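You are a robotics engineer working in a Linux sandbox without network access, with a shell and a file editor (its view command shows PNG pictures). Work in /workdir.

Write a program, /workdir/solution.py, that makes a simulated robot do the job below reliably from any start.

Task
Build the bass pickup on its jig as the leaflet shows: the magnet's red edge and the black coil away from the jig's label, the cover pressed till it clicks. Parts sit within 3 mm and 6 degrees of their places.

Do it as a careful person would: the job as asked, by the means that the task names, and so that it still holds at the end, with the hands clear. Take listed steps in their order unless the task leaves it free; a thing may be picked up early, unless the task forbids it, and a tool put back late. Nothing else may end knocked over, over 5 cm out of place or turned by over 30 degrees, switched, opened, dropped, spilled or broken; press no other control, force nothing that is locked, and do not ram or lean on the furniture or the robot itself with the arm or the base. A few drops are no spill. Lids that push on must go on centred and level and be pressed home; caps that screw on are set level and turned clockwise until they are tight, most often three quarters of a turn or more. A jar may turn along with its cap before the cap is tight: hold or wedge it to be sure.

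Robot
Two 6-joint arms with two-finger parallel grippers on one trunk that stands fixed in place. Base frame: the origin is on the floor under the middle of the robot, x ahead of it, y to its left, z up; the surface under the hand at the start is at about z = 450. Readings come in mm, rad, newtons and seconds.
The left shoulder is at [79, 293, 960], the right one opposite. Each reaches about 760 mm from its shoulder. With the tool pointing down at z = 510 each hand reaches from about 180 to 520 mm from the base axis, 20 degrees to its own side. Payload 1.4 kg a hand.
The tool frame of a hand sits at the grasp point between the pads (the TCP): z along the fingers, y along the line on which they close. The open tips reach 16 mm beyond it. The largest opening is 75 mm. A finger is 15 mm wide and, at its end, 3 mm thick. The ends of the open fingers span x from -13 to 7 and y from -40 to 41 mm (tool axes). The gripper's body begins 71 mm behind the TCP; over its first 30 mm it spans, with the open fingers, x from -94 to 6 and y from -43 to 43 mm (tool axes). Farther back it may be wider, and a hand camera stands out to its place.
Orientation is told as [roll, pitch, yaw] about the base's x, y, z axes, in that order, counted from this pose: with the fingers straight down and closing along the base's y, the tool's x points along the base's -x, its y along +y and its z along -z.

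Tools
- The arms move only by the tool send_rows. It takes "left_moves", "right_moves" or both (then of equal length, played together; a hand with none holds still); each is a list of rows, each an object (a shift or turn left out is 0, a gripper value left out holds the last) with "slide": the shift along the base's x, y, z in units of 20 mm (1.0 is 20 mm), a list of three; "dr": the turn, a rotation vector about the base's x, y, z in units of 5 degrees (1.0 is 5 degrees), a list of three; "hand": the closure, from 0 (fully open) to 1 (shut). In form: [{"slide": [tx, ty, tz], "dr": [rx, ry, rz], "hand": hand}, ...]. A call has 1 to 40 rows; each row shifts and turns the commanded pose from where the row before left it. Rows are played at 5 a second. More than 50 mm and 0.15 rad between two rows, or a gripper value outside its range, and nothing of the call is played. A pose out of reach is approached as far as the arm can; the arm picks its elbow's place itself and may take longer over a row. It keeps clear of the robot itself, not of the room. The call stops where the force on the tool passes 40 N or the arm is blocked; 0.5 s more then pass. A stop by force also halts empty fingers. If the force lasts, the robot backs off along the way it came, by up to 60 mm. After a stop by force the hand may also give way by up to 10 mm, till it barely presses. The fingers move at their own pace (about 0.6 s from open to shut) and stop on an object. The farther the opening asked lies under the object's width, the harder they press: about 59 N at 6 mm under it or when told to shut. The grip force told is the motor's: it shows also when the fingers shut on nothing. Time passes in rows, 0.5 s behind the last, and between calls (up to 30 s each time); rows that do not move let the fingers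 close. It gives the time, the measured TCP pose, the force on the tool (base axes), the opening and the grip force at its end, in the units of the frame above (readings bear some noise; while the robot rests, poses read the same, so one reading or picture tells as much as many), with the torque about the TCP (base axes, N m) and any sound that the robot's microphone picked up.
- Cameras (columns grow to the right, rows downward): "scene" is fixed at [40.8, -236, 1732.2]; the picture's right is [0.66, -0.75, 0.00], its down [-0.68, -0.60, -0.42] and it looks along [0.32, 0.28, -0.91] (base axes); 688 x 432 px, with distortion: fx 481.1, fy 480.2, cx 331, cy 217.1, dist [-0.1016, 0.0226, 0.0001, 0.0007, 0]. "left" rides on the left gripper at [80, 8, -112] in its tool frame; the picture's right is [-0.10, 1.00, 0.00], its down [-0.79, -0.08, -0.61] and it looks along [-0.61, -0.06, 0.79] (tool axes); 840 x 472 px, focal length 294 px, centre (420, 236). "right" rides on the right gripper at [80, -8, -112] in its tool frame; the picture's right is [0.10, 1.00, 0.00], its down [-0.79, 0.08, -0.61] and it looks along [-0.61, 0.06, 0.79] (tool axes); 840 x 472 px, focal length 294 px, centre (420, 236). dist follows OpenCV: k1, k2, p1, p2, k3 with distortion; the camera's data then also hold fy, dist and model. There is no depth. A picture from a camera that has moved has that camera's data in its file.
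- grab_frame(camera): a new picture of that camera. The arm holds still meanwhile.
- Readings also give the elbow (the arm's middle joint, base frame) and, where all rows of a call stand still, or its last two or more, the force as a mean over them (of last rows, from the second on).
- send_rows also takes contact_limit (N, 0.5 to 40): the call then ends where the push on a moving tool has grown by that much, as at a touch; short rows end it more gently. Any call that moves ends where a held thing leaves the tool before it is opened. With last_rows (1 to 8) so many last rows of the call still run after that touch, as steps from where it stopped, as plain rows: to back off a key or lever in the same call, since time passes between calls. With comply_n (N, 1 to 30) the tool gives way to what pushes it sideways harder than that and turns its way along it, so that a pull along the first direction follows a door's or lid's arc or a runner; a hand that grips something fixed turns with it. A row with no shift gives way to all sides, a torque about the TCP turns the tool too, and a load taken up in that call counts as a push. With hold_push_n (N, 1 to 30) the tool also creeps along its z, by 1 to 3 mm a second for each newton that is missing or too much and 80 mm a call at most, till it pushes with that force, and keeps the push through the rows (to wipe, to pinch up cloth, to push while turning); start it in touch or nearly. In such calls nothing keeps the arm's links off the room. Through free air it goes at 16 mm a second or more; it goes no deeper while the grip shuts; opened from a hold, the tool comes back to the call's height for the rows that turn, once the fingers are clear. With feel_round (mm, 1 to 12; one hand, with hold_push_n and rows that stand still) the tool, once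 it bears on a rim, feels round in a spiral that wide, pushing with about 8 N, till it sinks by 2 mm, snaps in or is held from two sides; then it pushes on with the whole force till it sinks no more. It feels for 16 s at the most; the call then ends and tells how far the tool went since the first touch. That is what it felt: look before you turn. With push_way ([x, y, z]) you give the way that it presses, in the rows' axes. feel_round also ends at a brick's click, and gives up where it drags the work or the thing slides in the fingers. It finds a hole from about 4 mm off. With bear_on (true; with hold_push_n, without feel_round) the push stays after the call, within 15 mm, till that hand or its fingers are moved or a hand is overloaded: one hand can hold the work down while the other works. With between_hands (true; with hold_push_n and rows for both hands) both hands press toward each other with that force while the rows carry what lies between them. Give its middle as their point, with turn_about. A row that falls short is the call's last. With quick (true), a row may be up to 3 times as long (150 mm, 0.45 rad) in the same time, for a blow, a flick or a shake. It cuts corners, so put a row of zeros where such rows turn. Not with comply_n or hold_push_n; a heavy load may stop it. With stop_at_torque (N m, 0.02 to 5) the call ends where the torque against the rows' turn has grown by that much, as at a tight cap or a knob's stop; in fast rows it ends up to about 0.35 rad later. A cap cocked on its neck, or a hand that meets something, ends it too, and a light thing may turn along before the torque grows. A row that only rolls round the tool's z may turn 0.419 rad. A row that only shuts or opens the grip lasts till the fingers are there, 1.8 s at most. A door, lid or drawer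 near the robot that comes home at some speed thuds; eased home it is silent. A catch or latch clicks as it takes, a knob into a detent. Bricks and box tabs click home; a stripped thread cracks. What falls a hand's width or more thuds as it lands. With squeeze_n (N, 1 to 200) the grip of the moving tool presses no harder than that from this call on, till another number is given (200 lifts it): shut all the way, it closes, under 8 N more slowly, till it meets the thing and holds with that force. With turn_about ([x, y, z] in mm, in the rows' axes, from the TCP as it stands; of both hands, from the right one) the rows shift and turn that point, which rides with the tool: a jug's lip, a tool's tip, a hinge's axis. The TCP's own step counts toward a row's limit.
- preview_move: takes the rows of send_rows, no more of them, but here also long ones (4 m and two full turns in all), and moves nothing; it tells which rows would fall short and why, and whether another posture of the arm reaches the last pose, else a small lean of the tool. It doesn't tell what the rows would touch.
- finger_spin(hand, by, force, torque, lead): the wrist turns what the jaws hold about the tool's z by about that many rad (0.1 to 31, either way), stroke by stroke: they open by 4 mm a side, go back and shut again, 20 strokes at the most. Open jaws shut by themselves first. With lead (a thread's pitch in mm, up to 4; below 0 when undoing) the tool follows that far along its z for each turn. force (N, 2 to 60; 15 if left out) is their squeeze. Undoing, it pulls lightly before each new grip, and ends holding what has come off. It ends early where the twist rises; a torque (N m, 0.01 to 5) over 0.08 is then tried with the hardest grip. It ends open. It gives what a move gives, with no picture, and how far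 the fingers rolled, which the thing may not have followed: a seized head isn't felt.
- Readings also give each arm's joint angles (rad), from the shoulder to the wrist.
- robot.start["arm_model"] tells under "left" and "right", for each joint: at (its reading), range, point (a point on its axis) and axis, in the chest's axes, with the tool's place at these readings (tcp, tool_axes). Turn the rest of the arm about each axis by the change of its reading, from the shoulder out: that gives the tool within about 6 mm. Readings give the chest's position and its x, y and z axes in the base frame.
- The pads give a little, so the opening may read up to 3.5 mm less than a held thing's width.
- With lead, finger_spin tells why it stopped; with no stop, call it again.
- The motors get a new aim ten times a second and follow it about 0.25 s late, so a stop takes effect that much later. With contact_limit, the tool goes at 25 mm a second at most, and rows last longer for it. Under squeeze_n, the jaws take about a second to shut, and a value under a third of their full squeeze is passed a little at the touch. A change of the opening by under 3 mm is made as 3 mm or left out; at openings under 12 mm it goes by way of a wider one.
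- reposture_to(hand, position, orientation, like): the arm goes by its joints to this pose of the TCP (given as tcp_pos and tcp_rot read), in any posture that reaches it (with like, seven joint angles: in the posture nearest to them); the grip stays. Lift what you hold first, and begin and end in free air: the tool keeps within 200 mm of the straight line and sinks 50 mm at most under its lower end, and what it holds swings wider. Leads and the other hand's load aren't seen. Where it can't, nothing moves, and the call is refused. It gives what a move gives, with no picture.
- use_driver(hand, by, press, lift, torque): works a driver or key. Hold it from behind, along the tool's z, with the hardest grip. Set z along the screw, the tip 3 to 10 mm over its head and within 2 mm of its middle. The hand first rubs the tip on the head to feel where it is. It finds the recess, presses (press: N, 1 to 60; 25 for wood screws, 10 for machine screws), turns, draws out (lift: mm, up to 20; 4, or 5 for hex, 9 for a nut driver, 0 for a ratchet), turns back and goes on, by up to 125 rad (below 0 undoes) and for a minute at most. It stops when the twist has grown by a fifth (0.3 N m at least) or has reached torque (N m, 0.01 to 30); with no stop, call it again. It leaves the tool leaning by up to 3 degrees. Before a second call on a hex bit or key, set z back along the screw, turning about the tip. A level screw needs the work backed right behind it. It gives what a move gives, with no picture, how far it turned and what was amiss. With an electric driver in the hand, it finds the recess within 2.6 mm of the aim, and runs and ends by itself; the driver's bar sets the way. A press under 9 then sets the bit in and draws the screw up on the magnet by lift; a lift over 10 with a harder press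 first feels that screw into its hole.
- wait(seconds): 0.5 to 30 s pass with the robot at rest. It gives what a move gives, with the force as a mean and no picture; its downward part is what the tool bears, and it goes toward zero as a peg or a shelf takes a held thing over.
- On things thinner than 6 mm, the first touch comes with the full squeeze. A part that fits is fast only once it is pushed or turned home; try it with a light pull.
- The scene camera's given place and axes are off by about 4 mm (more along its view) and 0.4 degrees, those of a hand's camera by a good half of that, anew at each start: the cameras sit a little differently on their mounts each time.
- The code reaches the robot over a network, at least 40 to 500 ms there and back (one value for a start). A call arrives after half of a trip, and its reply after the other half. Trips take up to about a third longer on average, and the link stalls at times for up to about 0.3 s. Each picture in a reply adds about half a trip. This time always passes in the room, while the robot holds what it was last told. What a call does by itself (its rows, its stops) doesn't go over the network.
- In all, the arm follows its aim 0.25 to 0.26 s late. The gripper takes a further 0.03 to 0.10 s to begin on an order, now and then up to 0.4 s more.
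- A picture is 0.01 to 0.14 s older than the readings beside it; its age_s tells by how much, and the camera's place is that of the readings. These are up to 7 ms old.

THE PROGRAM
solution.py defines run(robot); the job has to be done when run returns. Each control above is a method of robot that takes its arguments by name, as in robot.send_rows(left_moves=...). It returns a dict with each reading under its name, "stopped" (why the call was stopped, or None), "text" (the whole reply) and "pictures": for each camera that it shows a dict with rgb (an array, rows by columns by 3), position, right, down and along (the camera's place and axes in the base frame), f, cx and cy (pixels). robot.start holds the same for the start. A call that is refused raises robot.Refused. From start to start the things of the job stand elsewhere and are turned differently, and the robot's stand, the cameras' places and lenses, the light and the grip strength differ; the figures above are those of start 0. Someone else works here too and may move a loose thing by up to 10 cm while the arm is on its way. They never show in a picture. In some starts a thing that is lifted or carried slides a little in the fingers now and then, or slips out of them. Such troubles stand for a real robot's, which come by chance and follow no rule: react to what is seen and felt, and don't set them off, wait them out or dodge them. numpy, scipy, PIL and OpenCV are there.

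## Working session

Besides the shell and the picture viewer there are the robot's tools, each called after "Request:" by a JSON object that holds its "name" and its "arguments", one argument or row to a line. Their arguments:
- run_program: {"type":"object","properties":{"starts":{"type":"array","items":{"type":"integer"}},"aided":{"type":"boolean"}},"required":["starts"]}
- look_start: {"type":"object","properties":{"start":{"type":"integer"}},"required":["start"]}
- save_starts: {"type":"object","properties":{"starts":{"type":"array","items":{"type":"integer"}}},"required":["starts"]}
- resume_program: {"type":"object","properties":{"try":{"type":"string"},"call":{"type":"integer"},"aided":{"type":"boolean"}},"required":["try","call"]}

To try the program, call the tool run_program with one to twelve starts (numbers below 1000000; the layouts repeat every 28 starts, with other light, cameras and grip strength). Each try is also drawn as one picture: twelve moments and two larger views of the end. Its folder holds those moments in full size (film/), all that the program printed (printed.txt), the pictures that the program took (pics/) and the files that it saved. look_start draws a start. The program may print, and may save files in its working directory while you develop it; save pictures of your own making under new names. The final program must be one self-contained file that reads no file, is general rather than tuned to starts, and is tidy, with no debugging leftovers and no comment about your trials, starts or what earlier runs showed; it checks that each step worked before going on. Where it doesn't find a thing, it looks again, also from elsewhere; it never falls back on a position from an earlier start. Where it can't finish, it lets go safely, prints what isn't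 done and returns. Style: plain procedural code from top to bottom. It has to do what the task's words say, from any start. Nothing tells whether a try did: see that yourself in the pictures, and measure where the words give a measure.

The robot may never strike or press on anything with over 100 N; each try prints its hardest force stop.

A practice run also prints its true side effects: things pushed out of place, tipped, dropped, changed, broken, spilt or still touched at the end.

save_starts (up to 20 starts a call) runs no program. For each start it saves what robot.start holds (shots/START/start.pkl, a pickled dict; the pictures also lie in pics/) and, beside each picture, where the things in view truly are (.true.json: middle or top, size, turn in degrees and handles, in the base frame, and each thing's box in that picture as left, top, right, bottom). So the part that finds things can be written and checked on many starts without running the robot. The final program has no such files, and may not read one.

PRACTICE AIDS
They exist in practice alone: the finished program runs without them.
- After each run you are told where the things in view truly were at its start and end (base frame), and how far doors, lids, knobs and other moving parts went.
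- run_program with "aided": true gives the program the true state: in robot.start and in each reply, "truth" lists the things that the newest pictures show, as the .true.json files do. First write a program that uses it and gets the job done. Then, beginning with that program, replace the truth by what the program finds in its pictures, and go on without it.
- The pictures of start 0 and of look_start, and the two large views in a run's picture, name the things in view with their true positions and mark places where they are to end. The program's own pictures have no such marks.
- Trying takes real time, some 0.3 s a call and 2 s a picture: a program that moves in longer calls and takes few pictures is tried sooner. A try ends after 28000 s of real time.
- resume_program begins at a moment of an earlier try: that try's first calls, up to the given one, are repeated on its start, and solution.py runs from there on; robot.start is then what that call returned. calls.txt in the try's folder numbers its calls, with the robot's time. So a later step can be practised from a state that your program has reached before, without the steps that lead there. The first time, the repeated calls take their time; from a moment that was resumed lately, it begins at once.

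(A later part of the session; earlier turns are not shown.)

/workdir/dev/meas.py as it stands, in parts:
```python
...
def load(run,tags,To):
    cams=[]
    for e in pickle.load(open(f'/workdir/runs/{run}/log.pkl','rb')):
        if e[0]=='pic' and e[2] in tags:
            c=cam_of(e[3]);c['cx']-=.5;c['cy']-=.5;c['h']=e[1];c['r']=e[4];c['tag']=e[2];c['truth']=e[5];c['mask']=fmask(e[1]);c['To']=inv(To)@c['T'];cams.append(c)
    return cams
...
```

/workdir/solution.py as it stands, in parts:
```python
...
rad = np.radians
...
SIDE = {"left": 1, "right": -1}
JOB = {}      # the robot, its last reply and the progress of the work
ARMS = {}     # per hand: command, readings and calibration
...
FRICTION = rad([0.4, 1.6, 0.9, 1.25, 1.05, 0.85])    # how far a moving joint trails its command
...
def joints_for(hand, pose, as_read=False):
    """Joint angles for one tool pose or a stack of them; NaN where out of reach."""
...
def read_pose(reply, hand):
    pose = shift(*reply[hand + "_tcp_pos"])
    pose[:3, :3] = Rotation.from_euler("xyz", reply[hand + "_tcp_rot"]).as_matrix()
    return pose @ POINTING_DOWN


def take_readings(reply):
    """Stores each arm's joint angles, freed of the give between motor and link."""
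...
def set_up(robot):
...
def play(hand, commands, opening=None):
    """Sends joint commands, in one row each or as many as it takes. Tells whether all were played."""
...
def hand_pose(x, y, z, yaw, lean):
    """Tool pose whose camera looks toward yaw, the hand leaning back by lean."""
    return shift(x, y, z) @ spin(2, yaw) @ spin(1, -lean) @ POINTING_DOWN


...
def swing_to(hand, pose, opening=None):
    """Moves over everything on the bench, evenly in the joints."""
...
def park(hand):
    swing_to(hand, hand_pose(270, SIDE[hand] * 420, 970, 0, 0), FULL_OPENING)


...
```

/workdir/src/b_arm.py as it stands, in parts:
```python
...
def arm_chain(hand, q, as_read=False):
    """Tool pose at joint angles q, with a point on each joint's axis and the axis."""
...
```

Request:
{"name": "run_program", "arguments": {
  "starts": [0,1,2,3,6,9]
}}

```text
start 0: the program ran to its end; ended at 318 s after 159 calls; force stops 0; side effects: none; picture: runs/015_start0/film.png
truly, at the start (base frame, mm): base plate middle [266.0, 125.0, 755.0], turned 70.0 degrees; bar magnet middle [562.0, -219.0, 744.0], turned 142.0 degrees; black coil middle [372.0, -180.0, 746.0], turned 70.0 degrees; cream coil middle [327.0, -34.0, 746.0], turned -12.0 degrees; pole piece middle [282.0, -116.0, 752.0], turned -86.0 degrees; pole piece middle [457.0, -139.0, 752.0], turned 16.0 degrees; pole piece middle [350.0, 69.0, 752.0], turned -130.0 degrees; pole piece middle [545.0, 206.0, 752.0], turned -77.0 degrees; pole piece middle [538.0, -133.0, 752.0], turned -82.0 degrees; pole piece middle [568.0, 157.0, 752.0], turned 148.0 degrees; pole piece middle [369.0, 14.0, 752.0], turned 178.0 degrees; pole piece middle [476.0, 3.0, 752.0], turned -59.0 degrees; mounting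 ring middle [557.0, -12.0, 745.0], turned 68.0 degrees; pickup cover middle [265.0, -212.0, 751.0], turned -48.0 degrees; pointer knob middle [362.0, 327.0, 749.0], turned -70.0 degrees; pointer knob middle [428.0, 327.0, 749.0], turned -125.0 degrees
truly, at the end (base frame, mm): base plate middle [266.0, 125.0, 755.0], turned 70.0 degrees; bar magnet middle [562.0, -219.0, 744.0], turned 142.0 degrees; black coil middle [372.0, -180.0, 746.0], turned 70.0 degrees; cream coil middle [327.0, -34.0, 746.0], turned -12.0 degrees; pole piece middle [282.0, -116.0, 752.0], turned -86.0 degrees; pole piece middle [457.0, -139.0, 752.0], turned 16.0 degrees; pole piece middle [350.0, 69.0, 752.0], turned -130.0 degrees; pole piece middle [545.0, 206.0, 752.0], turned -77.0 degrees; pole piece middle [538.0, -133.0, 752.0], turned -82.0 degrees; pole piece middle [568.0, 157.0, 752.0], turned 148.0 degrees; pole piece middle [369.0, 14.0, 752.0], turned 178.0 degrees; pole piece middle [476.0, 3.0, 752.0], turned -59.0 degrees; mounting ring middle [557.0, -12.0, 745.0], turned 68.0 degrees; pickup cover middle [265.0, -212.0, 751.0], turned -48.0 degrees; pilot lens middle [273.0, 400.0, 750.0], turned -90.0 degrees; fuse cap middle [333.0, 400.0, 753.0], turned -90.0 degrees

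start 1: the program ran to its end; ended at 321 s after 159 calls; force stops 0; side effects: none; picture: runs/015_start1/film.png
truly, at the start (base frame, mm): base plate middle [364.0, 235.0, 749.0], turned 171.0 degrees; bar magnet middle [524.0, -215.0, 744.0], turned -86.0 degrees; black coil middle [357.0, -118.0, 746.0], turned -69.0 degrees; cream coil middle [589.0, -257.0, 746.0], turned -133.0 degrees; pole piece middle [585.0, -75.0, 752.0], turned 163.0 degrees; pole piece middle [332.0, 133.0, 752.0], turned -44.0 degrees; pole piece middle [328.0, 36.0, 752.0], turned 87.0 degrees; pole piece middle [424.0, -154.0, 752.0], turned 101.0 degrees; pole piece middle [330.0, -1.0, 752.0], turned 24.0 degrees; pole piece middle [239.0, -178.0, 752.0], turned -137.0 degrees; pole piece middle [540.0, -64.0, 752.0], turned 72.0 degrees; pole piece middle [545.0, 117.0, 745.0], turned 90.0 degrees; mounting ring middle [556.0, 17.0, 745.0], turned -2.0 degrees; pickup cover middle [283.0, -98.0, 751.0], turned -86.0 degrees; pointer knob middle [362.0, 327.0, 749.0], turned -70.0 degrees; pointer knob middle [428.0, 327.0, 749.0], turned -125.0 degrees
truly, at the end (base frame, mm): base plate middle [364.0, 235.0, 749.0], turned 171.0 degrees; bar magnet middle [524.0, -215.0, 744.0], turned -86.0 degrees; black coil middle [357.0, -118.0, 746.0], turned -69.0 degrees; cream coil middle [589.0, -257.0, 746.0], turned -133.0 degrees; pole piece middle [585.0, -75.0, 752.0], turned 163.0 degrees; pole piece middle [332.0, 133.0, 752.0], turned -44.0 degrees; pole piece middle [328.0, 36.0, 752.0], turned 87.0 degrees; pole piece middle [424.0, -154.0, 752.0], turned 101.0 degrees; pole piece middle [330.0, -1.0, 752.0], turned 24.0 degrees; pole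 piece middle [239.0, -178.0, 752.0], turned -137.0 degrees; pole piece middle [540.0, -64.0, 752.0], turned 72.0 degrees; pole piece middle [545.0, 117.0, 745.0], turned 90.0 degrees; mounting ring middle [556.0, 17.0, 745.0], turned -2.0 degrees; pickup cover middle [283.0, -98.0, 751.0], turned -86.0 degrees; pilot lens middle [273.0, 400.0, 750.0], turned -90.0 degrees; fuse cap middle [333.0, 400.0, 753.0], turned -90.0 degrees

start 2: the program ran to its end; ended at 283 s after 159 calls; force stops 0; side effects: none; picture: runs/015_start2/film.png
truly, at the start (base frame, mm): base plate middle [325.0, 243.0, 749.0], turned 46.0 degrees; bar magnet middle [414.0, -133.0, 744.0], turned -96.0 degrees; black coil middle [574.0, -46.0, 746.0], turned 130.0 degrees; cream coil middle [505.0, -129.0, 746.0], turned 14.0 degrees; pole piece middle [385.0, 67.0, 752.0], turned -13.0 degrees; pole piece middle [528.0, 62.0, 752.0], turned 52.0 degrees; pole piece middle [591.0, 330.0, 752.0], turned -177.0 degrees; pole piece middle [326.0, 74.0, 752.0], turned 162.0 degrees; pole piece middle [524.0, 155.0, 752.0], turned -77.0 degrees; pole piece middle [562.0, 343.0, 752.0], turned -117.0 degrees; pole piece middle [404.0, 3.0, 752.0], turned -32.0 degrees; pole piece middle [499.0, -35.0, 752.0], turned 104.0 degrees; mounting ring middle [616.0, 116.0, 745.0], turned 77.0 degrees; pickup cover middle [327.0, -43.0, 751.0], turned 121.0 degrees; pointer knob middle [412.0, 426.0, 749.0], turned -70.0 degrees; pointer knob middle [478.0, 427.0, 749.0], turned -125.0 degrees
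truly, at the end (base frame, mm): base plate middle [325.0, 243.0, 749.0], turned 46.0 degrees; bar magnet middle [414.0, -133.0, 744.0], turned -96.0 degrees; black coil middle [574.0, -46.0, 746.0], turned 130.0 degrees; cream coil middle [505.0, -129.0, 746.0], turned 14.0 degrees; pole piece middle [385.0, 67.0, 752.0], turned -13.0 degrees; pole piece middle [528.0, 62.0, 752.0], turned 52.0 degrees; pole piece middle [591.0, 330.0, 752.0], turned -177.0 degrees; pole piece middle [326.0, 74.0, 752.0], turned 162.0 degrees; pole piece middle [524.0, 155.0, 752.0], turned -77.0 degrees; pole piece middle [562.0, 343.0, 752.0], turned -117.0 degrees; pole piece middle [404.0, 3.0, 752.0], turned -32.0 degrees; pole piece middle [499.0, -35.0, 752.0], turned 104.0 degrees; mounting ring middle [616.0, 116.0, 745.0], turned 77.0 degrees; pickup cover middle [327.0, -43.0, 751.0], turned 121.0 degrees; pilot lens middle [323.0, 500.0, 750.0], turned -90.0 degrees; fuse cap middle [383.0, 500.0, 753.0], turned -90.0 degrees

start 3: the program ran to its end; ended at 300 s after 159 calls; force stops 0; side effects: none; picture: runs/015_start3/film.png
truly, at the start (base frame, mm): base plate middle [564.0, 159.0, 749.0], turned 176.0 degrees; bar magnet middle [535.0, -39.0, 744.0], turned -16.0 degrees; black coil middle [283.0, -98.0, 746.0], turned 79.0 degrees; cream coil middle [509.0, -130.0, 746.0], turned 43.0 degrees; pole piece middle [467.0, 159.0, 752.0], turned -42.0 degrees; pole piece middle [339.0, 77.0, 752.0], turned 28.0 degrees; pole piece middle [606.0, -44.0, 752.0], turned 71.0 degrees; pole piece middle [280.0, 78.0, 752.0], turned 150.0 degrees; pole piece middle [368.0, -66.0, 752.0], turned 86.0 degrees; pole piece middle [446.0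, 305.0, 752.0], turned 47.0 degrees; pole piece middle [235.0, 137.0, 752.0], turned 73.0 degrees; pole piece middle [345.0, 132.0, 752.0], turned 170.0 degrees; mounting ring middle [536.0, 64.0, 745.0], turned -95.0 degrees; pickup cover middle [305.0, 1.0, 751.0], turned 0.0 degrees; pointer knob middle [362.0, 427.0, 749.0], turned -70.0 degrees; pointer knob middle [428.0, 427.0, 749.0], turned -125.0 degrees
truly, at the end (base frame, mm): base plate middle [564.0, 159.0, 749.0], turned 176.0 degrees; bar magnet middle [535.0, -39.0, 744.0], turned -16.0 degrees; black coil middle [283.0, -98.0, 746.0], turned 79.0 degrees; cream coil middle [509.0, -130.0, 746.0], turned 43.0 degrees; pole piece middle [467.0, 159.0, 752.0], turned -42.0 degrees; pole piece middle [339.0, 77.0, 752.0], turned 28.0 degrees; pole piece middle [606.0, -44.0, 752.0], turned 71.0 degrees; pole piece middle [280.0, 78.0, 752.0], turned 150.0 degrees; pole piece middle [368.0, -66.0, 752.0], turned 86.0 degrees; pole piece middle [446.0, 305.0, 752.0], turned 47.0 degrees; pole piece middle [235.0, 137.0, 752.0], turned 73.0 degrees; pole piece middle [345.0, 132.0, 752.0], turned 170.0 degrees; mounting ring middle [536.0, 64.0, 745.0], turned -95.0 degrees; pickup cover middle [305.0, 1.0, 751.0], turned 0.0 degrees; pilot lens middle [273.0, 500.0, 750.0], turned -90.0 degrees; fuse cap middle [333.0, 500.0, 753.0], turned -90.0 degrees

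start 6: the program ran to its end; ended at 301 s after 159 calls; force stops 0; side effects: none; picture: runs/015_start6/film.png
truly, at the start (base frame, mm): base plate middle [280.0, 78.0, 757.0], turned -63.0 degrees; bar magnet middle [282.0, -234.0, 744.0], turned -177.0 degrees; black coil middle [508.0, -232.0, 746.0], turned -149.0 degrees; cream coil middle [546.0, -95.0, 746.0], turned -175.0 degrees; pole piece middle [368.0, -132.0, 752.0], turned -139.0 degrees; pole piece middle [626.0, 119.0, 752.0], turned -89.0 degrees; pole piece middle [273.0, -18.0, 752.0], turned 115.0 degrees; pole piece middle [406.0, 258.0, 752.0], turned 6.0 degrees; pole piece middle [422.0, -170.0, 752.0], turned -127.0 degrees; pole piece middle [594.0, 200.0, 752.0], turned -49.0 degrees; pole piece middle [409.0, -126.0, 752.0], turned 17.0 degrees; pole piece middle [563.0, -139.0, 752.0], turned 11.0 degrees; mounting ring middle [570.0, 3.0, 745.0], turned 147.0 degrees; pickup cover middle [266.0, -105.0, 751.0], turned -95.0 degrees; pointer knob middle [362.0, 327.0, 749.0], turned -70.0 degrees; pointer knob middle [428.0, 327.0, 749.0], turned -125.0 degrees
truly, at the end (base frame, mm): base plate middle [280.0, 78.0, 757.0], turned -63.0 degrees; bar magnet middle [282.0, -234.0, 744.0], turned -177.0 degrees; black coil middle [508.0, -232.0, 746.0], turned -149.0 degrees; cream coil middle [546.0, -95.0, 746.0], turned -175.0 degrees; pole piece middle [368.0, -132.0, 752.0], turned -139.0 degrees; pole piece middle [626.0, 119.0, 752.0], turned -89.0 degrees; pole piece middle [273.0, -18.0, 752.0], turned 115.0 degrees; pole piece middle [406.0, 258.0, 752.0], turned 6.0 degrees; pole piece middle [422.0, -170.0, 752.0], turned -127.0 degrees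; pole piece middle [594.0, 200.0, 752.0], turned -49.0 degrees; pole piece middle [409.0, -126.0, 752.0], turned 17.0 degrees; pole piece middle [563.0, -139.0, 752.0], turned 11.0 degrees; mounting ring middle [570.0, 3.0, 745.0], turned 147.0 degrees; pickup cover middle [266.0, -105.0, 751.0], turned -95.0 degrees; pilot lens middle [273.0, 400.0, 750.0], turned -90.0 degrees; fuse cap middle [333.0, 400.0, 753.0], turned -90.0 degrees

start 9: the program ran to its end; ended at 268 s after 159 calls; force stops 0; side effects: none; picture: runs/015_start9/film.png
truly, at the start (base frame, mm): base plate middle [352.0, 79.0, 757.0], turned -45.0 degrees; bar magnet middle [371.0, -53.0, 744.0], turned -108.0 degrees; black coil middle [563.0, -220.0, 746.0], turned -123.0 degrees; cream coil middle [464.0, -272.0, 746.0], turned 28.0 degrees; pole piece middle [548.0, -104.0, 752.0], turned 141.0 degrees; pole piece middle [293.0, -67.0, 752.0], turned 143.0 degrees; pole piece middle [381.0, 194.0, 752.0], turned -63.0 degrees; pole piece middle [453.0, 258.0, 752.0], turned -4.0 degrees; pole piece middle [390.0, -185.0, 752.0], turned -163.0 degrees; pole piece middle [482.0, -137.0, 752.0], turned 177.0 degrees; pole piece middle [632.0, -78.0, 752.0], turned -111.0 degrees; pole piece middle [442.0, -156.0, 752.0], turned 43.0 degrees; mounting ring middle [597.0, 23.0, 745.0], turned 122.0 degrees; pickup cover middle [309.0, -225.0, 751.0], turned 100.0 degrees; pointer knob middle [412.0, 326.0, 749.0], turned -70.0 degrees; pointer knob middle [478.0, 327.0, 749.0], turned -125.0 degrees
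truly, at the end (base frame, mm): base plate middle [352.0, 79.0, 757.0], turned -45.0 degrees; bar magnet middle [371.0, -53.0, 744.0], turned -108.0 degrees; black coil middle [563.0, -220.0, 746.0], turned -123.0 degrees; cream coil middle [464.0, -272.0, 746.0], turned 28.0 degrees; pole piece middle [548.0, -104.0, 752.0], turned 141.0 degrees; pole piece middle [293.0, -67.0, 752.0], turned 143.0 degrees; pole piece middle [381.0, 194.0, 752.0], turned -63.0 degrees; pole piece middle [453.0, 258.0, 752.0], turned -4.0 degrees; pole piece middle [390.0, -185.0, 752.0], turned -163.0 degrees; pole piece middle [482.0, -137.0, 752.0], turned 177.0 degrees; pole piece middle [632.0, -78.0, 752.0], turned -111.0 degrees; pole piece middle [442.0, -156.0, 752.0], turned 43.0 degrees; mounting ring middle [597.0, 23.0, 745.0], turned 122.0 degrees; pickup cover middle [309.0, -225.0, 751.0], turned 100.0 degrees; pilot lens middle [323.0, 400.0, 750.0], turned -90.0 degrees; fuse cap middle [383.0, 400.0, 753.0], turned -90.0 degrees
```

```bash
cd /workdir; cat > tmp/n2.py <<'E'
import pickle,numpy as np
np.set_printoptions(precision=2,suppress=True,linewidth=200)
for s in (0,1,2,3,6,9):
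    D=pickle.load(open(f'runs/015_start{s}/out.pkl','rb'))
    for h in('left','right'):
        E=[d for d in D if d['hand']==h and d['tag']=='edge'];La=[d for d in D if d['hand']==h and d['tag']=='later']
        out=[]
        for j in range(6):
            y=np.degrees([d['cmd'][j]-d['q'][j] for d in E]);sg=np.array([d['sg'][j] for d in E]);ld=np.array([d['load'][j] for d in E])
            A=np.c_[ld,sg,sg*abs(ld)] if j in(1,2,3) else np.c_[sg*0+1,sg]
            c=np.linalg.lstsq(A,y,rcond=None)[0];out.append(f"{c} {np.std(y-A@c):.2f}")
        print(s,h[0],' | '.join(out))
D=pickle.load(open(f'runs/015_start0/out.pkl','rb'))
for d in D:
    if d['hand']=='right' and d['tag'] in('edge','later'): print(d['tag'][0],d['ip'],d['n'],d['sg'],np.degrees(d['cmd']-d['q']),d['load'][1:4],d['f'])
E
python tmp/n2.py
```

```text
0 l [-0.01  0.43] 0.20 | [-0.02  0.94  0.05] 0.41 | [-0.07  2.86 -0.56] 0.75 | [0.06 1.27 0.12] 0.57 | [-0.02  1.  ] 0.11 | [-0.17  0.68] 0.15
0 r [-0.06  0.2 ] 0.20 | [-0.08  0.68  0.11] 0.37 | [ 0.15  1.47 -0.11] 0.66 | [-0.5   0.81  0.21] 0.38 | [0.12 1.08] 0.15 | [0.01 0.91] 0.19
1 l [-0.02  0.46] 0.23 | [-0.    0.57  0.11] 0.44 | [-0.11  1.   -0.03] 0.52 | [0.62 1.35 0.51] 0.28 | [0.04 0.95] 0.08 | [0.   0.75] 0.19
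1 r [-0.11  0.37] 0.26 | [-0.04  0.18  0.16] 0.41 | [ 0.01 -1.66  0.63] 0.52 | [0.24 1.04 0.67] 0.40 | [0.01 0.86] 0.15 | [-0.05  0.61] 0.14
2 l [0.07 0.21] 0.12 | [0.02 0.72 0.1 ] 0.32 | [-0.16  1.   -0.02] 0.50 | [ 0.15  1.42 -0.31] 0.30 | [-0.01  1.06] 0.12 | [0.08 0.86] 0.15
2 r [0.05 0.38] 0.19 | [-0.05  0.31  0.14] 0.36 | [ 0.07  2.   -0.29] 0.76 | [-0.47  1.31 -0.14] 0.34 | [0.17 1.07] 0.17 | [0.02 0.95] 0.12
3 l [-0.09  0.31] 0.15 | [-0.04  0.61  0.13] 0.37 | [ 0.02  1.41 -0.12] 0.39 | [0.1  1.03 0.17] 0.39 | [0.02 1.22] 0.14 | [-0.01  0.63] 0.19
3 r [0.1  0.39] 0.28 | [-0.01  1.14  0.05] 0.49 | [-0.07  2.62 -0.44] 0.63 | [0.11 1.13 0.28] 0.34 | [0.02 1.13] 0.10 | [0.12 0.92] 0.26
6 l [-0.04  0.28] 0.17 | [-0.    0.58  0.11] 0.32 | [-0.11  0.67  0.03] 0.61 | [ 0.11  1.52 -0.02] 0.30 | [-0.    0.91] 0.11 | [-0.    0.78] 0.15
6 r [-0.02  0.35] 0.16 | [-0.03  0.7   0.11] 0.46 | [-0.02  2.22 -0.32] 0.75 | [-0.27  1.39 -0.13] 0.29 | [0.13 1.13] 0.13 | [-0.    0.89] 0.11
9 l [0.03 0.33] 0.14 | [-0.04  0.82  0.07] 0.44 | [ 0.03  1.58 -0.25] 0.64 | [0.58 1.14 0.48] 0.37 | [-0.03  1.2 ] 0.10 | [0.16 0.95] 0.17
9 r [-0.1   0.37] 0.24 | [-0.06  0.66  0.11] 0.27 | [ 0.08  2.01 -0.24] 0.47 | [-0.52  1.16  0.32] 0.25 | [0.1  1.08] 0.14 | [-0.14  0.68] 0.16
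e 0 8 [ 1 -1  1 -1  1  1] [ 0.34 -2.37  1.27 -1.29  1.07  1.18] [10.43  4.43  0.1 ] [6.7, 6.3, 0.9]
l 0 8 [ 1 -1  1 -1  1  1] [ 0.35 -2.28  1.14 -1.21  1.19  1.19] [10.42  4.43  0.1 ] [6.8, 6.5, 1.0]
e 0 8 [-1  1 -1  1 -1 -1] [-0.39  1.18 -0.35  0.35 -1.34 -0.71] [10.59  4.32 -0.  ] [-8.0, -6.1, -0.8]
l 0 8 [-1  1 -1  1 -1 -1] [-0.37  1.1  -0.19  0.28 -1.34 -0.81] [10.59  4.32 -0.  ] [-7.5, -5.8, -1.3]
e 0 3 [ 1  1 -1 -1 -1  1] [-0.12  0.48  1.05 -2.39 -1.01  0.87] [10.78  4.46  0.14] [-6.1, -6.0, -1.1]
e 0 3 [-1 -1  1  1  1 -1] [-0.15 -3.2   2.71 -0.06  1.1  -1.07] [10.35  4.28 -0.05] [7.4, 5.2, 0.6]
e 1 8 [ 1 -1  1 -1  1  1] [ 0.43 -1.82  1.34 -1.23  1.35  1.01] [5.15 4.01 0.01] [4.3, 1.5, 0.1]
l 1 8 [ 1 -1  1 -1  1  1] [ 0.32 -1.7   1.17 -1.    1.26  0.96] [5.14 4.01 0.01] [4.3, 1.2, -0.9]
e 1 8 [-1  1 -1  1 -1 -1] [-0.38  0.54 -0.74  0.64 -1.07 -0.83] [ 5.62  3.87 -0.14] [-4.1, -0.9, -0.4]
l 1 8 [-1  1 -1  1 -1 -1] [-0.34  0.6  -0.76  0.71 -1.05 -0.79] [ 5.62  3.88 -0.14] [-3.4, -1.4, -0.8]
e 1 3 [ 1  1 -1 -1 -1  1] [ 0.12  0.84 -0.61 -1.02 -0.82  0.75] [5.77 4.05 0.03] [-0.9, -2.1, 0.0]
e 1 3 [-1 -1  1  1  1 -1] [-0.56 -2.07  1.49  0.81  1.13 -1.31] [ 5.03  3.86 -0.14] [3.4, 2.6, -0.7]
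e 2 8 [ 1 -1  1 -1  1  1] [ 0.15 -2.55  1.34 -1.32  1.1   0.9 ] [11.08  4.67  0.36] [10.8, 2.5, 0.2]
l 2 8 [ 1 -1  1 -1  1  1] [ 0.14 -2.52  1.33 -1.34  1.1   0.89] [11.07  4.67  0.36] [9.7, 1.9, 0.7]
e 2 8 [-1  1 -1  1 -1 -1] [-0.29  0.95  0.12  0.11 -0.98 -0.75] [11.19  4.54  0.26] [-7.9, -0.1, -0.2]
l 2 8 [-1  1 -1  1 -1 -1] [-0.24  1.15 -0.29  0.43 -0.86 -0.7 ] [11.18  4.55  0.26] [-7.8, -0.4, -1.1]
e 2 3 [ 1  1 -1 -1 -1  1] [ 0.09  1.28 -0.51 -0.89 -0.73  1.02] [11.34  4.71  0.42] [-8.1, -2.2, -0.9]
e 2 3 [-1 -1  1  1  1 -1] [ 0.1  -3.36  2.78  0.04  1.39 -0.75] [10.98  4.52  0.22] [7.7, 0.8, 0.4]
e 3 8 [ 1 -1  1 -1  1  1] [ 0.3  -1.74  0.89 -1.02  1.28  1.05] [ 7.69  3.71 -0.42] [5.0, -0.5, 0.9]
l 3 8 [ 1 -1  1 -1  1  1] [ 0.28 -1.69  0.84 -1.02  1.29  1.04] [ 7.68  3.71 -0.42] [5.4, -0.3, 0.4]
e 3 8 [-1  1 -1  1 -1 -1] [-0.32  1.37 -1.4   1.26 -0.92 -0.96] [ 8.02  3.61 -0.54] [-5.3, 1.3, -0.3]
l 3 8 [-1  1 -1  1 -1 -1] [-0.31  1.31 -1.28  1.19 -0.93 -0.95] [ 8.03  3.61 -0.54] [-5.1, 1.1, 0.0]
e 3 3 [ 1  1 -1 -1 -1  1] [-0.17  1.23 -0.81 -1.12 -0.84  0.57] [ 8.19  3.76 -0.39] [-4.4, -0.8, 0.5]
e 3 3 [-1 -1  1  1  1 -1] [-0.03 -1.61  0.88  0.85  1.21 -0.8 ] [ 7.53  3.57 -0.57] [4.6, 0.3, -0.4]
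```

```bash
cd /workdir && tail -40 runs/013_start0/solution.py; head -c 2500 runs/013_start0/printed.txt; cat > tmp/n3.py <<'E'
import pickle,numpy as np
np.set_printoptions(precision=2,suppress=True,linewidth=200)
for s in (0,3):
  D=pickle.load(open(f'runs/015_start{s}/out.pkl','rb'))
  for d in D:
    if d['hand']=='right' and d['tag']=='pulse' and d['j'] in (1,3): print(d['j'],d['size'],np.degrees(d['q']-d['q0'])[1:4],np.degrees(d['cmd']-d['q'])[1:4],np.degrees(d['ja']-d['q'])[1:4])
E
python tmp/n3.py
```

```text
    leads = np.clip(np.diff(path, axis=0) * len(path) / rad(0.3), -1, 1) * arm["friction"]
    commands = [path[0] - DROOP + 0.9 * leads[0]] + list(path[1:] - DROOP + leads)
    if relax:
        commands += [commands[-1]] * 2 + [resting_command(hand, path[-1])]
    play(hand, commands, opening)


def swing_to(hand, pose, opening=None):
    """Moves through free air, evenly in the joints."""
    here, there = true_joints(hand), joints_for(hand, pose)
    count = 1 + int(max(1.4 * row_size(row_between(tool_at(hand, here), pose)), abs(there - here).max() / 0.12))
    follow(hand, np.linspace(here, there, count + 1)[1:], opening)


def hand_pose(x, y, z, yaw, lean):
    """Tool pose whose camera looks toward yaw, the hand leaning back by lean."""
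    return shift(x, y, z) @ spin(2, yaw) @ spin(1, -lean) @ POINTING_DOWN


def camera_pose(picture):
    axes = np.array([picture["right"], picture["down"], picture["along"]]).T
    pose = shift(*picture["position"])
    pose[:3, :3] = Rotation.from_matrix(axes).as_matrix()
    return pose


import re
def run(robot):
    set_up(robot);h='left'
    swing_to(h,hand_pose(380,200,830,0,0),0);A=tool_at(h,ARMS[h]['command'],True);out=[]
    for z in (750,800,850):
      for y in (-50,100,300):
        for yaw in (-90,-45,0,90):
          for lean in (-30,0,30):
            if z>750 and (yaw==-45): continue
            B=hand_pose(370,y,z,rad(yaw),rad(lean));C=shift(-270)@B
            t=robot.preview_move(left_moves=[row_between(A,B),row_between(B,C)])['text']
            m=re.search(r"\(row (\d): (.*?); short by ([\d.]+)",t)
            out.append((z,y,yaw,lean)+((int(m[1]),m[2],100+float(m[3])) if m else (0,t,100)))
    import pickle;pickle.dump(out,open('out.pkl','wb'))Traceback (most recent call last):
  File "/workdir/tmp/n3.py", line 6, in <module>
    if d['hand']=='right' and d['tag']=='pulse' and d['j'] in (1,3): print(d['j'],d['size'],np.degrees(d['q']-d['q0'])[1:4],np.degrees(d['cmd']-d['q'])[1:4],np.degrees(d['ja']-d['q'])[1:4])
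                                                                                                                                                                        ~~~~~~~^~~~~~~
ValueError: operands could not be broadcast together with shapes (7,) (6,) 
```

```bash
cd /workdir && cat > tmp/exp16.py <<'E'

import pickle
def raw(hand): return joints_for(hand, read_pose(JOB["reply"], hand), True)
def run(robot):
    set_up(robot)
    D=[]
    def rec(tag,hand,**k):
        take_readings(robot.wait(seconds=3))
        D.append(dict(tag=tag,hand=hand,cmd=ARMS[hand]["command"].copy(),q=raw(hand),root=ARMS[hand]['root'],w=np.r_[JOB["reply"][hand+"_wrist_force"],JOB["reply"][hand+"_wrist_torque"]],**k))
    for hand in SIDE: park(hand)
    hand,s='right',-1
    for ip,(x,y,z,yaw,lean) in enumerate([(430,10,880,-88,5),(300,180,880,-40,0)]):
        swing_to(hand,hand_pose(x,s*y,z,rad(s*yaw),rad(lean)))
        base=raw(hand);play(hand,[base]*3);rec('base',hand,ip=ip)
        for j in (0,1,2,3,4):
            for a in (.15,.3,.45,.6,.3,0,-.3,-.6,0):
                play(hand,[base+np.eye(6)[j]*a*FRICTION]);rec('step',hand,ip=ip,j=j,a=a)
        for j in (3,3,1,2):
            for a in (1.5,-1.5,3,-3):
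                base=raw(hand)
                play(hand,[base+np.eye(6)[j]*a*FRICTION,base,base]);rec('pulse',hand,ip=ip,j=j,a=a)
        for j in (3,1,2):
            for a in (6,-6,-6,6):
                base=ARMS[hand]['command']
                play(hand,list(np.linspace(base,base+np.eye(6)[j]*rad(a),5)[1:]));rec('big',hand,ip=ip,j=j,a=a)
    pickle.dump(D,open('out.pkl','wb'))
E
cat src/[a-g]*.py tmp/exp16.py > solution.py; python -m py_compile solution.py
```

```text
(no output)
```

Request:
{"name": "run_program", "arguments": {
  "starts": [0]
}}

```text
start 0: the program ran to its end; ended at 775 s after 300 calls; force stops 0; side effects: none; picture: runs/016_start0/film.png
truly, at the start (base frame, mm): base plate middle [266.0, 125.0, 755.0], turned 70.0 degrees; bar magnet middle [562.0, -219.0, 744.0], turned 142.0 degrees; black coil middle [372.0, -180.0, 746.0], turned 70.0 degrees; cream coil middle [327.0, -34.0, 746.0], turned -12.0 degrees; pole piece middle [282.0, -116.0, 752.0], turned -86.0 degrees; pole piece middle [457.0, -139.0, 752.0], turned 16.0 degrees; pole piece middle [350.0, 69.0, 752.0], turned -130.0 degrees; pole piece middle [545.0, 206.0, 752.0], turned -77.0 degrees; pole piece middle [538.0, -133.0, 752.0], turned -82.0 degrees; pole piece middle [568.0, 157.0, 752.0], turned 148.0 degrees; pole piece middle [369.0, 14.0, 752.0], turned 178.0 degrees; pole piece middle [476.0, 3.0, 752.0], turned -59.0 degrees; mounting ring middle [557.0, -12.0, 745.0], turned 68.0 degrees; pickup cover middle [265.0, -212.0, 751.0], turned -48.0 degrees; pointer knob middle [362.0, 327.0, 749.0], turned -70.0 degrees; pointer knob middle [428.0, 327.0, 749.0], turned -125.0 degrees
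truly, at the end (base frame, mm): base plate middle [266.0, 125.0, 755.0], turned 70.0 degrees; bar magnet middle [562.0, -219.0, 744.0], turned 142.0 degrees; black coil middle [372.0, -180.0, 746.0], turned 70.0 degrees; cream coil middle [327.0, -34.0, 746.0], turned -12.0 degrees; pole piece middle [282.0, -116.0, 752.0], turned -86.0 degrees; pole piece middle [457.0, -139.0, 752.0], turned 16.0 degrees; pole piece middle [350.0, 69.0, 752.0], turned -130.0 degrees; pole piece middle [545.0, 206.0, 752.0], turned -77.0 degrees; pole piece middle [538.0, -133.0, 752.0], turned -82.0 degrees; pole piece middle [568.0, 157.0, 752.0], turned 148.0 degrees; pole piece middle [369.0, 14.0, 752.0], turned 178.0 degrees; pole piece middle [476.0, 3.0, 752.0], turned -59.0 degrees; mounting ring middle [557.0, -12.0, 745.0], turned 68.0 degrees; pickup cover middle [265.0, -212.0, 751.0], turned -48.0 degrees; pilot lens middle [273.0, 400.0, 750.0], turned -90.0 degrees; fuse cap middle [333.0, 400.0, 753.0], turned -90.0 degrees
```

```bash
cd /workdir && cat > tmp/n4.py <<'E'
import sys;sys.path.insert(0,'dev')
from lib import *
D=pickle.load(open('runs/016_start0/out.pkl','rb'))
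ARMS['right']=dict(root=D[0]['root'],errors=np.zeros(24))
KP=np.array([80,80,80,10,10,10.])
for d in D:
    if d['ip']: break
    T,P,A=arm_chain('right',d['q'],True)
    J=np.c_[np.cross(A,T[:3,3]-P)/1000,A]
    tau=-J@d['w']
    print(d['tag'],d.get('j',''),d.get('a',''),'q',np.degrees(d['q']-D[0]['q'])[:5],'lead',np.degrees(d['cmd']-d['q'])[:5],'tau',np.degrees(tau/KP)[:5])
E
python tmp/n4.py
```

```text
base   q [0. 0. 0. 0. 0.] lead [-0.12 -0.1   0.18 -0.08 -0.  ] tau [ 0.05 -1.15 -1.49 -8.72  0.39]
step 0 0.15 q [ 0.04  0.11 -0.22  0.11  0.  ] lead [-0.09 -0.21  0.4  -0.19 -0.  ] tau [ 0.11 -0.32 -0.7  -5.42 -0.29]
step 0 0.3 q [ 0.04 -0.13  0.15 -0.18 -0.  ] lead [-0.04  0.03  0.04  0.09  0.  ] tau [-0.17 -0.69 -1.07 -7.03  0.78]
step 0 0.45 q [ 0.06 -0.08 -0.   -0.09 -0.  ] lead [ 0.01 -0.02  0.19  0.    0.  ] tau [ 0.05 -0.36 -0.57 -3.58 -0.02]
step 0 0.6 q [ 0.08  0.06 -0.26  0.08 -0.05] lead [ 0.05 -0.16  0.44 -0.16  0.05] tau [ 0.03 -0.42 -0.59 -3.6  -0.03]
step 0 0.3 q [ 0.08  0.06 -0.28  0.1  -0.05] lead [-0.07 -0.16  0.47 -0.19  0.05] tau [ 0.52 -0.3  -0.41 -2.51 -1.48]
step 0 0 q [ 0.03  0.1  -0.38  0.12 -0.  ] lead [-0.14 -0.2   0.57 -0.2   0.  ] tau [-0.11  0.15  0.26  1.92  0.19]
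step 0 -0.3 q [-0.09 -0.03 -0.09 -0.04 -0.01] lead [-0.14 -0.07  0.27 -0.04  0.01] tau [-0.01  0.4   0.52  3.19 -0.35]
step 0 -0.6 q [-0.14 -0.17  0.2  -0.2  -0.01] lead [-0.22  0.07 -0.02  0.11  0.01] tau [-0.06  0.42  0.57  3.47  0.17]
step 0 0 q [-0.07 -0.18  0.24 -0.22 -0.01] lead [-0.05  0.08 -0.05  0.13  0.01] tau [ 0.17 -0.17 -0.16 -0.63 -0.37]
step 1 0.15 q [-0.09  0.06 -0.16  0.1  -0.  ] lead [-0.02  0.08  0.34 -0.19  0.  ] tau [-0.02  0.09 -0.08 -1.26  0.17]
step 1 0.3 q [-0.05  0.02 -0.01 -0.01  0.  ] lead [-0.06  0.36  0.19 -0.08 -0.  ] tau [-0.15  0.1   0.01 -0.55  0.34]
step 1 0.45 q [-0.11  0.09 -0.03  0.06 -0.04] lead [-0.    0.53  0.21 -0.14  0.04] tau [ 0.01 -0.05 -0.61 -5.91  0.1 ]
step 1 0.6 q [-0.07  0.16 -0.11  0.07 -0.03] lead [-0.05  0.7   0.29 -0.15  0.03] tau [ 0.01 -0.28 -0.62 -4.76  0.16]
step 1 0.3 q [-0.11  0.14 -0.05  0.03 -0.04] lead [-0.01  0.24  0.24 -0.12  0.04] tau [-0.23  0.05 -0.02 -0.43  0.52]
step 1 0 q [-0.14  0.15 -0.12  0.09 -0.04] lead [ 0.03 -0.25  0.31 -0.18  0.04] tau [ 0.21 -0.16 -0.2  -1.25 -0.66]
step 1 -0.3 q [-0.13  0.01  0.07 -0.08 -0.  ] lead [ 0.01 -0.59  0.11 -0.    0.  ] tau [-0.11 -0.36 -0.21 -0.11  0.32]
step 1 -0.6 q [-0.19  0.12 -0.18  0.06 -0.  ] lead [ 0.07 -1.18  0.36 -0.14  0.  ] tau [-0.03  0.06  0.2   1.69  0.08]
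step 1 0 q [-0.15  0.17 -0.22  0.1  -0.04] lead [ 0.03 -0.27  0.4  -0.18  0.04] tau [ 0.22 -0.09 -0.06 -0.04 -0.44]
step 2 0.15 q [-0.13  0.1  -0.08  0.02 -0.04] lead [ 0.02 -0.2   0.4  -0.1   0.04] tau [ 0.06  0.32  0.27  0.95 -0.24]
step 2 0.3 q [-0.1   0.17 -0.24  0.16 -0.08] lead [-0.02 -0.26  0.69 -0.24  0.08] tau [-0.02 -0.45 -0.72 -4.72  0.04]
step 2 0.45 q [-0.09  0.13 -0.16  0.1  -0.08] lead [-0.03 -0.23  0.74 -0.19  0.08] tau [ 0.09  0.01  0.16  1.68 -0.34]
step 2 0.6 q [-0.15  0.04  0.4  -0.08 -0.03] lead [ 0.04 -0.14  0.32 -0.01  0.03] tau [-0.13  0.97  1.21  6.96  0.09]
step 2 0.3 q [-0.13  0.06  0.39 -0.08 -0.11] lead [ 0.02 -0.16  0.06 -0.01  0.11] tau [-0.19 -0.04 -0.12 -1.    0.51]
step 2 0 q [-0.2  -0.02  0.52 -0.18 -0.07] lead [ 0.08 -0.08 -0.34  0.09  0.07] tau [ 0.31  0.27  0.48  3.41 -0.97]
step 2 -0.3 q [-0.16  0.06  0.34 -0.07 -0.07] lead [ 0.04 -0.16 -0.43 -0.01  0.07] tau [-0.01 -0.39 -0.47 -2.75  0.15]
step 2 -0.6 q [-0.18 -0.06  0.52 -0.21  0.01] lead [ 0.06 -0.04 -0.88  0.13 -0.01] tau [-0.05  0.04  0.31  2.85  0.2 ]
step 2 0 q [-0.14 -0.16  0.77 -0.37  0.01] lead [ 0.02  0.06 -0.59  0.28 -0.01] tau [-0.33  0.56  0.83  5.1   0.64]
step 3 0.15 q [-0.2  -0.12  0.63 -0.18 -0.07] lead [ 0.09  0.02 -0.44  0.28  0.07] tau [-0.12  0.12  0.16  0.89  0.38]
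step 3 0.3 q [-0.17 -0.13  0.64 -0.19 -0.07] lead [ 0.05  0.03 -0.46  0.48  0.07] tau [ 0.06  0.27  0.07 -0.79 -0.35]
step 3 0.45 q [-0.15 -0.19  0.75 -0.24 -0.07] lead [ 0.04  0.09 -0.57  0.72  0.07] tau [-0.15  0.23  0.49  3.59  0.22]
step 3 0.6 q [-0.15  0.04  0.26  0.19 -0.06] lead [ 0.04 -0.13 -0.08  0.48  0.06] tau [ 0.04 -0.84 -1.14 -6.8   0.43]
step 3 0.3 q [-0.16 -0.01  0.3   0.08 -0.11] lead [ 0.05 -0.09 -0.12  0.21  0.11] tau [ 0.19 -0.94 -1.27 -7.59 -0.1 ]
step 3 0 q [-0.13 -0.17  0.59 -0.13 -0.03] lead [ 0.01  0.08 -0.41  0.05  0.03] tau [-0.05  0.35  0.5   3.09  0.09]
step 3 -0.3 q [-0.12 -0.04  0.34 -0.02 -0.03] lead [ 0.   -0.06 -0.16 -0.44  0.03] tau [ 0.19 -0.58 -0.83 -5.29 -0.41]
step 3 -0.6 q [-0.14 -0.06  0.36 -0.09 -0.12] lead [ 0.03 -0.04 -0.18 -0.74  0.12] tau [-0.03  0.22  0.14  0.03 -0.17]
step 3 0 q [-0.15 -0.08  0.38 -0.09 -0.12] lead [ 0.04 -0.02 -0.2   0.01  0.12] tau [-0.31 -0.11 -0.12 -0.57  0.88]
step 4 0.15 q [-0.14 -0.05  0.31 -0.05 -0.12] lead [ 0.03 -0.05 -0.12 -0.04  0.27] tau [-0.01 -0.38 -0.29 -0.8   0.21]
step 4 0.3 q [-0.22  0.01  0.15  0.05 -0.11] lead [ 0.11 -0.11  0.04 -0.14  0.43] tau [ 0.05  0.04 -0.02 -0.43 -0.08]
step 4 0.45 q [-0.13  0.04  0.09  0.08  0.05] lead [ 0.01 -0.14  0.1  -0.16  0.43] tau [-0.03  0.01 -0.17 -1.75  0.1 ]
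step 4 0.6 q [-0.16 -0.09  0.29 -0.07 -0.04] lead [ 0.04 -0.01 -0.1  -0.01  0.67] tau [-0.09 -0.02 -0.05 -0.27  0.12]
step 4 0.3 q [-0.15 -0.07  0.24 -0.05 -0.04] lead [ 0.03 -0.03 -0.06 -0.03  0.35] tau [ 0.11 -0.07 -0.2  -1.71 -0.01]
step 4 0 q [-0.13 -0.07  0.22 -0.03 -0.04] lead [ 0.02 -0.03 -0.04 -0.05  0.04] tau [ 0.2  -0.12 -0.19 -1.15 -0.5 ]
step 4 -0.3 q [-0.18  0.05  0.    0.12 -0.15] lead [ 0.07 -0.15  0.18 -0.2  -0.16] tau [-0.08  0.16  0.2   1.2   0.19]
step 4 -0.6 q [-0.09 -0.03  0.14  0.01 -0.12] lead [-0.02 -0.07  0.05 -0.1  -0.51] tau [ 0.1  -0.05 -0.14 -1.13 -0.43]
step 4 0 q [-0.11 -0.09  0.25 -0.08 -0.08] lead [-0.   -0.01 -0.07 -0.    0.08] tau [-0.15  0.33  0.19  0.05  0.31]
pulse 3 1.5 q [-0.1  -0.1   0.4  -0.13 -0.07] lead [-0.01  0.02 -0.15  0.05 -0.  ] tau [-0.19  0.16  0.13  0.49  0.39]
pulse 3 -1.5 q [ 0.   -0.06  0.28 -0.38 -0.01] lead [-0.11 -0.04  0.12  0.25 -0.07] tau [-0.35 -0.05 -0.13 -1.09  0.69]
pulse 3 3 q [ 0.01 -0.04  0.22  0.87 -0.04] lead [-0.01 -0.02  0.06 -1.25  0.03] tau [ 0.   -0.22 -0.33 -2.32  0.11]
pulse 3 -3 q [-0.08 -0.08  0.81  0.04 -0.09] lead [ 0.09  0.04 -0.58  0.82  0.05] tau [ 0.02 -0.15 -0.05  0.44  0.05]
pulse 3 1.5 q [-0.04  0.04  0.56  0.61 -0.04] lead [-0.04 -0.12  0.25 -0.57 -0.06] tau [-0.04  0.03 -0.05 -0.72  0.24]
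pulse 3 -1.5 q [-0.06 -0.09  0.76  0.14  0.03] lead [ 0.02  0.14 -0.2   0.47 -0.06] tau [-0.19  0.1  -0.04 -0.91  0.45]
pulse 3 3 q [-0.02 -0.13  1.13  0.46 -0.03] lead [-0.04  0.04 -0.37 -0.32  0.06] tau [ 0.21  0.77  1.    5.72 -1.  ]
pulse 3 -3 q [ 0.07 -0.1   1.18 -0.47 -0.1 ] lead [-0.1  -0.03 -0.05  0.93  0.07] tau [ 0.22  0.23  0.25  1.45 -0.69]
pulse 1 1.5 q [ 0.09 -0.06  1.17 -0.5  -0.1 ] lead [-0.02 -0.05  0.02  0.03 -0.  ] tau [-0.11  0.47  0.73  4.81  0.08]
pulse 1 -1.5 q [-0.03  0.01  1.15 -0.36 -0.05] lead [ 0.12 -0.07  0.01 -0.15 -0.05] tau [ 0.1   0.08  0.14  0.99 -0.3 ]
pulse 1 3 q [ 0.05  1.72  1.31 -0.44  0.01] lead [-0.08 -1.71 -0.15  0.09 -0.06] tau [ 0.23 -0.44 -0.16  0.89 -0.55]
pulse 1 -3 q [ 0.13  0.91  1.09 -0.38 -0.02] lead [-0.08  0.82  0.22 -0.06  0.03] tau [ 0.17 -0.8  -1.36 -9.23 -0.02]
pulse 2 1.5 q [ 0.05  0.96  1.09 -0.35 -0.1 ] lead [ 0.08 -0.05  0.   -0.03  0.08] tau [ 0.07 -0.58 -1.16 -8.61 -0.02]
pulse 2 -1.5 q [ 0.03  0.72  0.79 -0.63 -0.04] lead [ 0.02  0.23  0.3   0.28 -0.05] tau [-0.22  0.53  0.59  3.06  0.44]
pulse 2 3 q [-0.03  0.86  1.73 -0.33 -0.08] lead [ 0.06 -0.14 -0.94 -0.3   0.03] tau [ 0.2  -0.78 -0.8  -3.82 -0.14]
pulse 2 -3 q [-0.1   0.92  0.44 -0.19 -0.08] lead [ 0.06 -0.06  1.29 -0.14 -0.  ] tau [ 0.01 -0.4  -0.72 -5.02  0.15]
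big 3 6 q [-0.03  0.91  0.56  5.09 -0.01] lead [-0.   -0.05  1.17  0.58 -0.06] tau [-0.11  0.26  0.36  2.38  0.24]
big 3 -6 q [-0.01  0.82  1.29  0.48  0.01] lead [-0.03  0.05  0.44 -0.8  -0.09] tau [-0.11  0.51  0.56  2.8   0.2 ]
big 3 -6 q [-0.06  0.85  1.34 -5.14 -0.16] lead [ 0.02  0.01  0.39 -1.18  0.08] tau [ 0.2   0.41  0.27  0.32 -0.64]
big 3 6 q [-0.01  0.99  1.12 -0.61 -0.07] lead [-0.03 -0.13  0.61  0.29 -0.01] tau [ 0.13 -0.06 -0.23 -1.88 -0.25]
big 1 6 q [ 0.04  4.89  1.8  -0.61  0.05] lead [-0.07  1.98 -0.07  0.29 -0.13] tau [ 0.02  0.6   0.3  -0.36 -0.37]
big 1 -6 q [-0.13  3.46  1.35 -0.16 -0.04] lead [ 0.1  -2.6   0.38 -0.17 -0.04] tau [-0.28 -0.47  0.04  3.23  1.07]
big 1 -6 q [-0.07 -3.08  1.59 -0.37 -0.07] lead [ 0.04 -2.05  0.14  0.04 -0.01] tau [-0.17 -0.67 -0.16  2.27  0.79]
big 1 6 q [ 0.11 -0.53  1.58 -0.24 -0.05] lead [-0.14  1.39  0.15 -0.08 -0.03] tau [ 0.28  0.13 -0.16 -2.34 -0.82]
big 2 6 q [ 0.11 -0.51  6.96 -0.21  0.05] lead [-0.15  1.37  0.77 -0.11 -0.13] tau [-0.36  0.41  0.16 -0.72  0.87]
big 2 -6 q [ 0.04 -0.32  2.49 -0.19 -0.05] lead [-0.07  1.19 -0.76 -0.14 -0.03] tau [ -0.08  -0.92  -1.56 -10.42   0.61]
big 2 -6 q [-0.02 -0.17 -3.77 -0.22 -0.14] lead [-0.01  1.03 -0.5  -0.11  0.06] tau [ 0.27 -0.36 -0.98 -8.28 -0.79]
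big 2 6 q [ 0.01 -0.14  0.43 -0.21 -0.08] lead [-0.04  1.    1.3  -0.11 -0.  ] tau [-0.21 -0.12 -0.53 -4.72  1.04]
```

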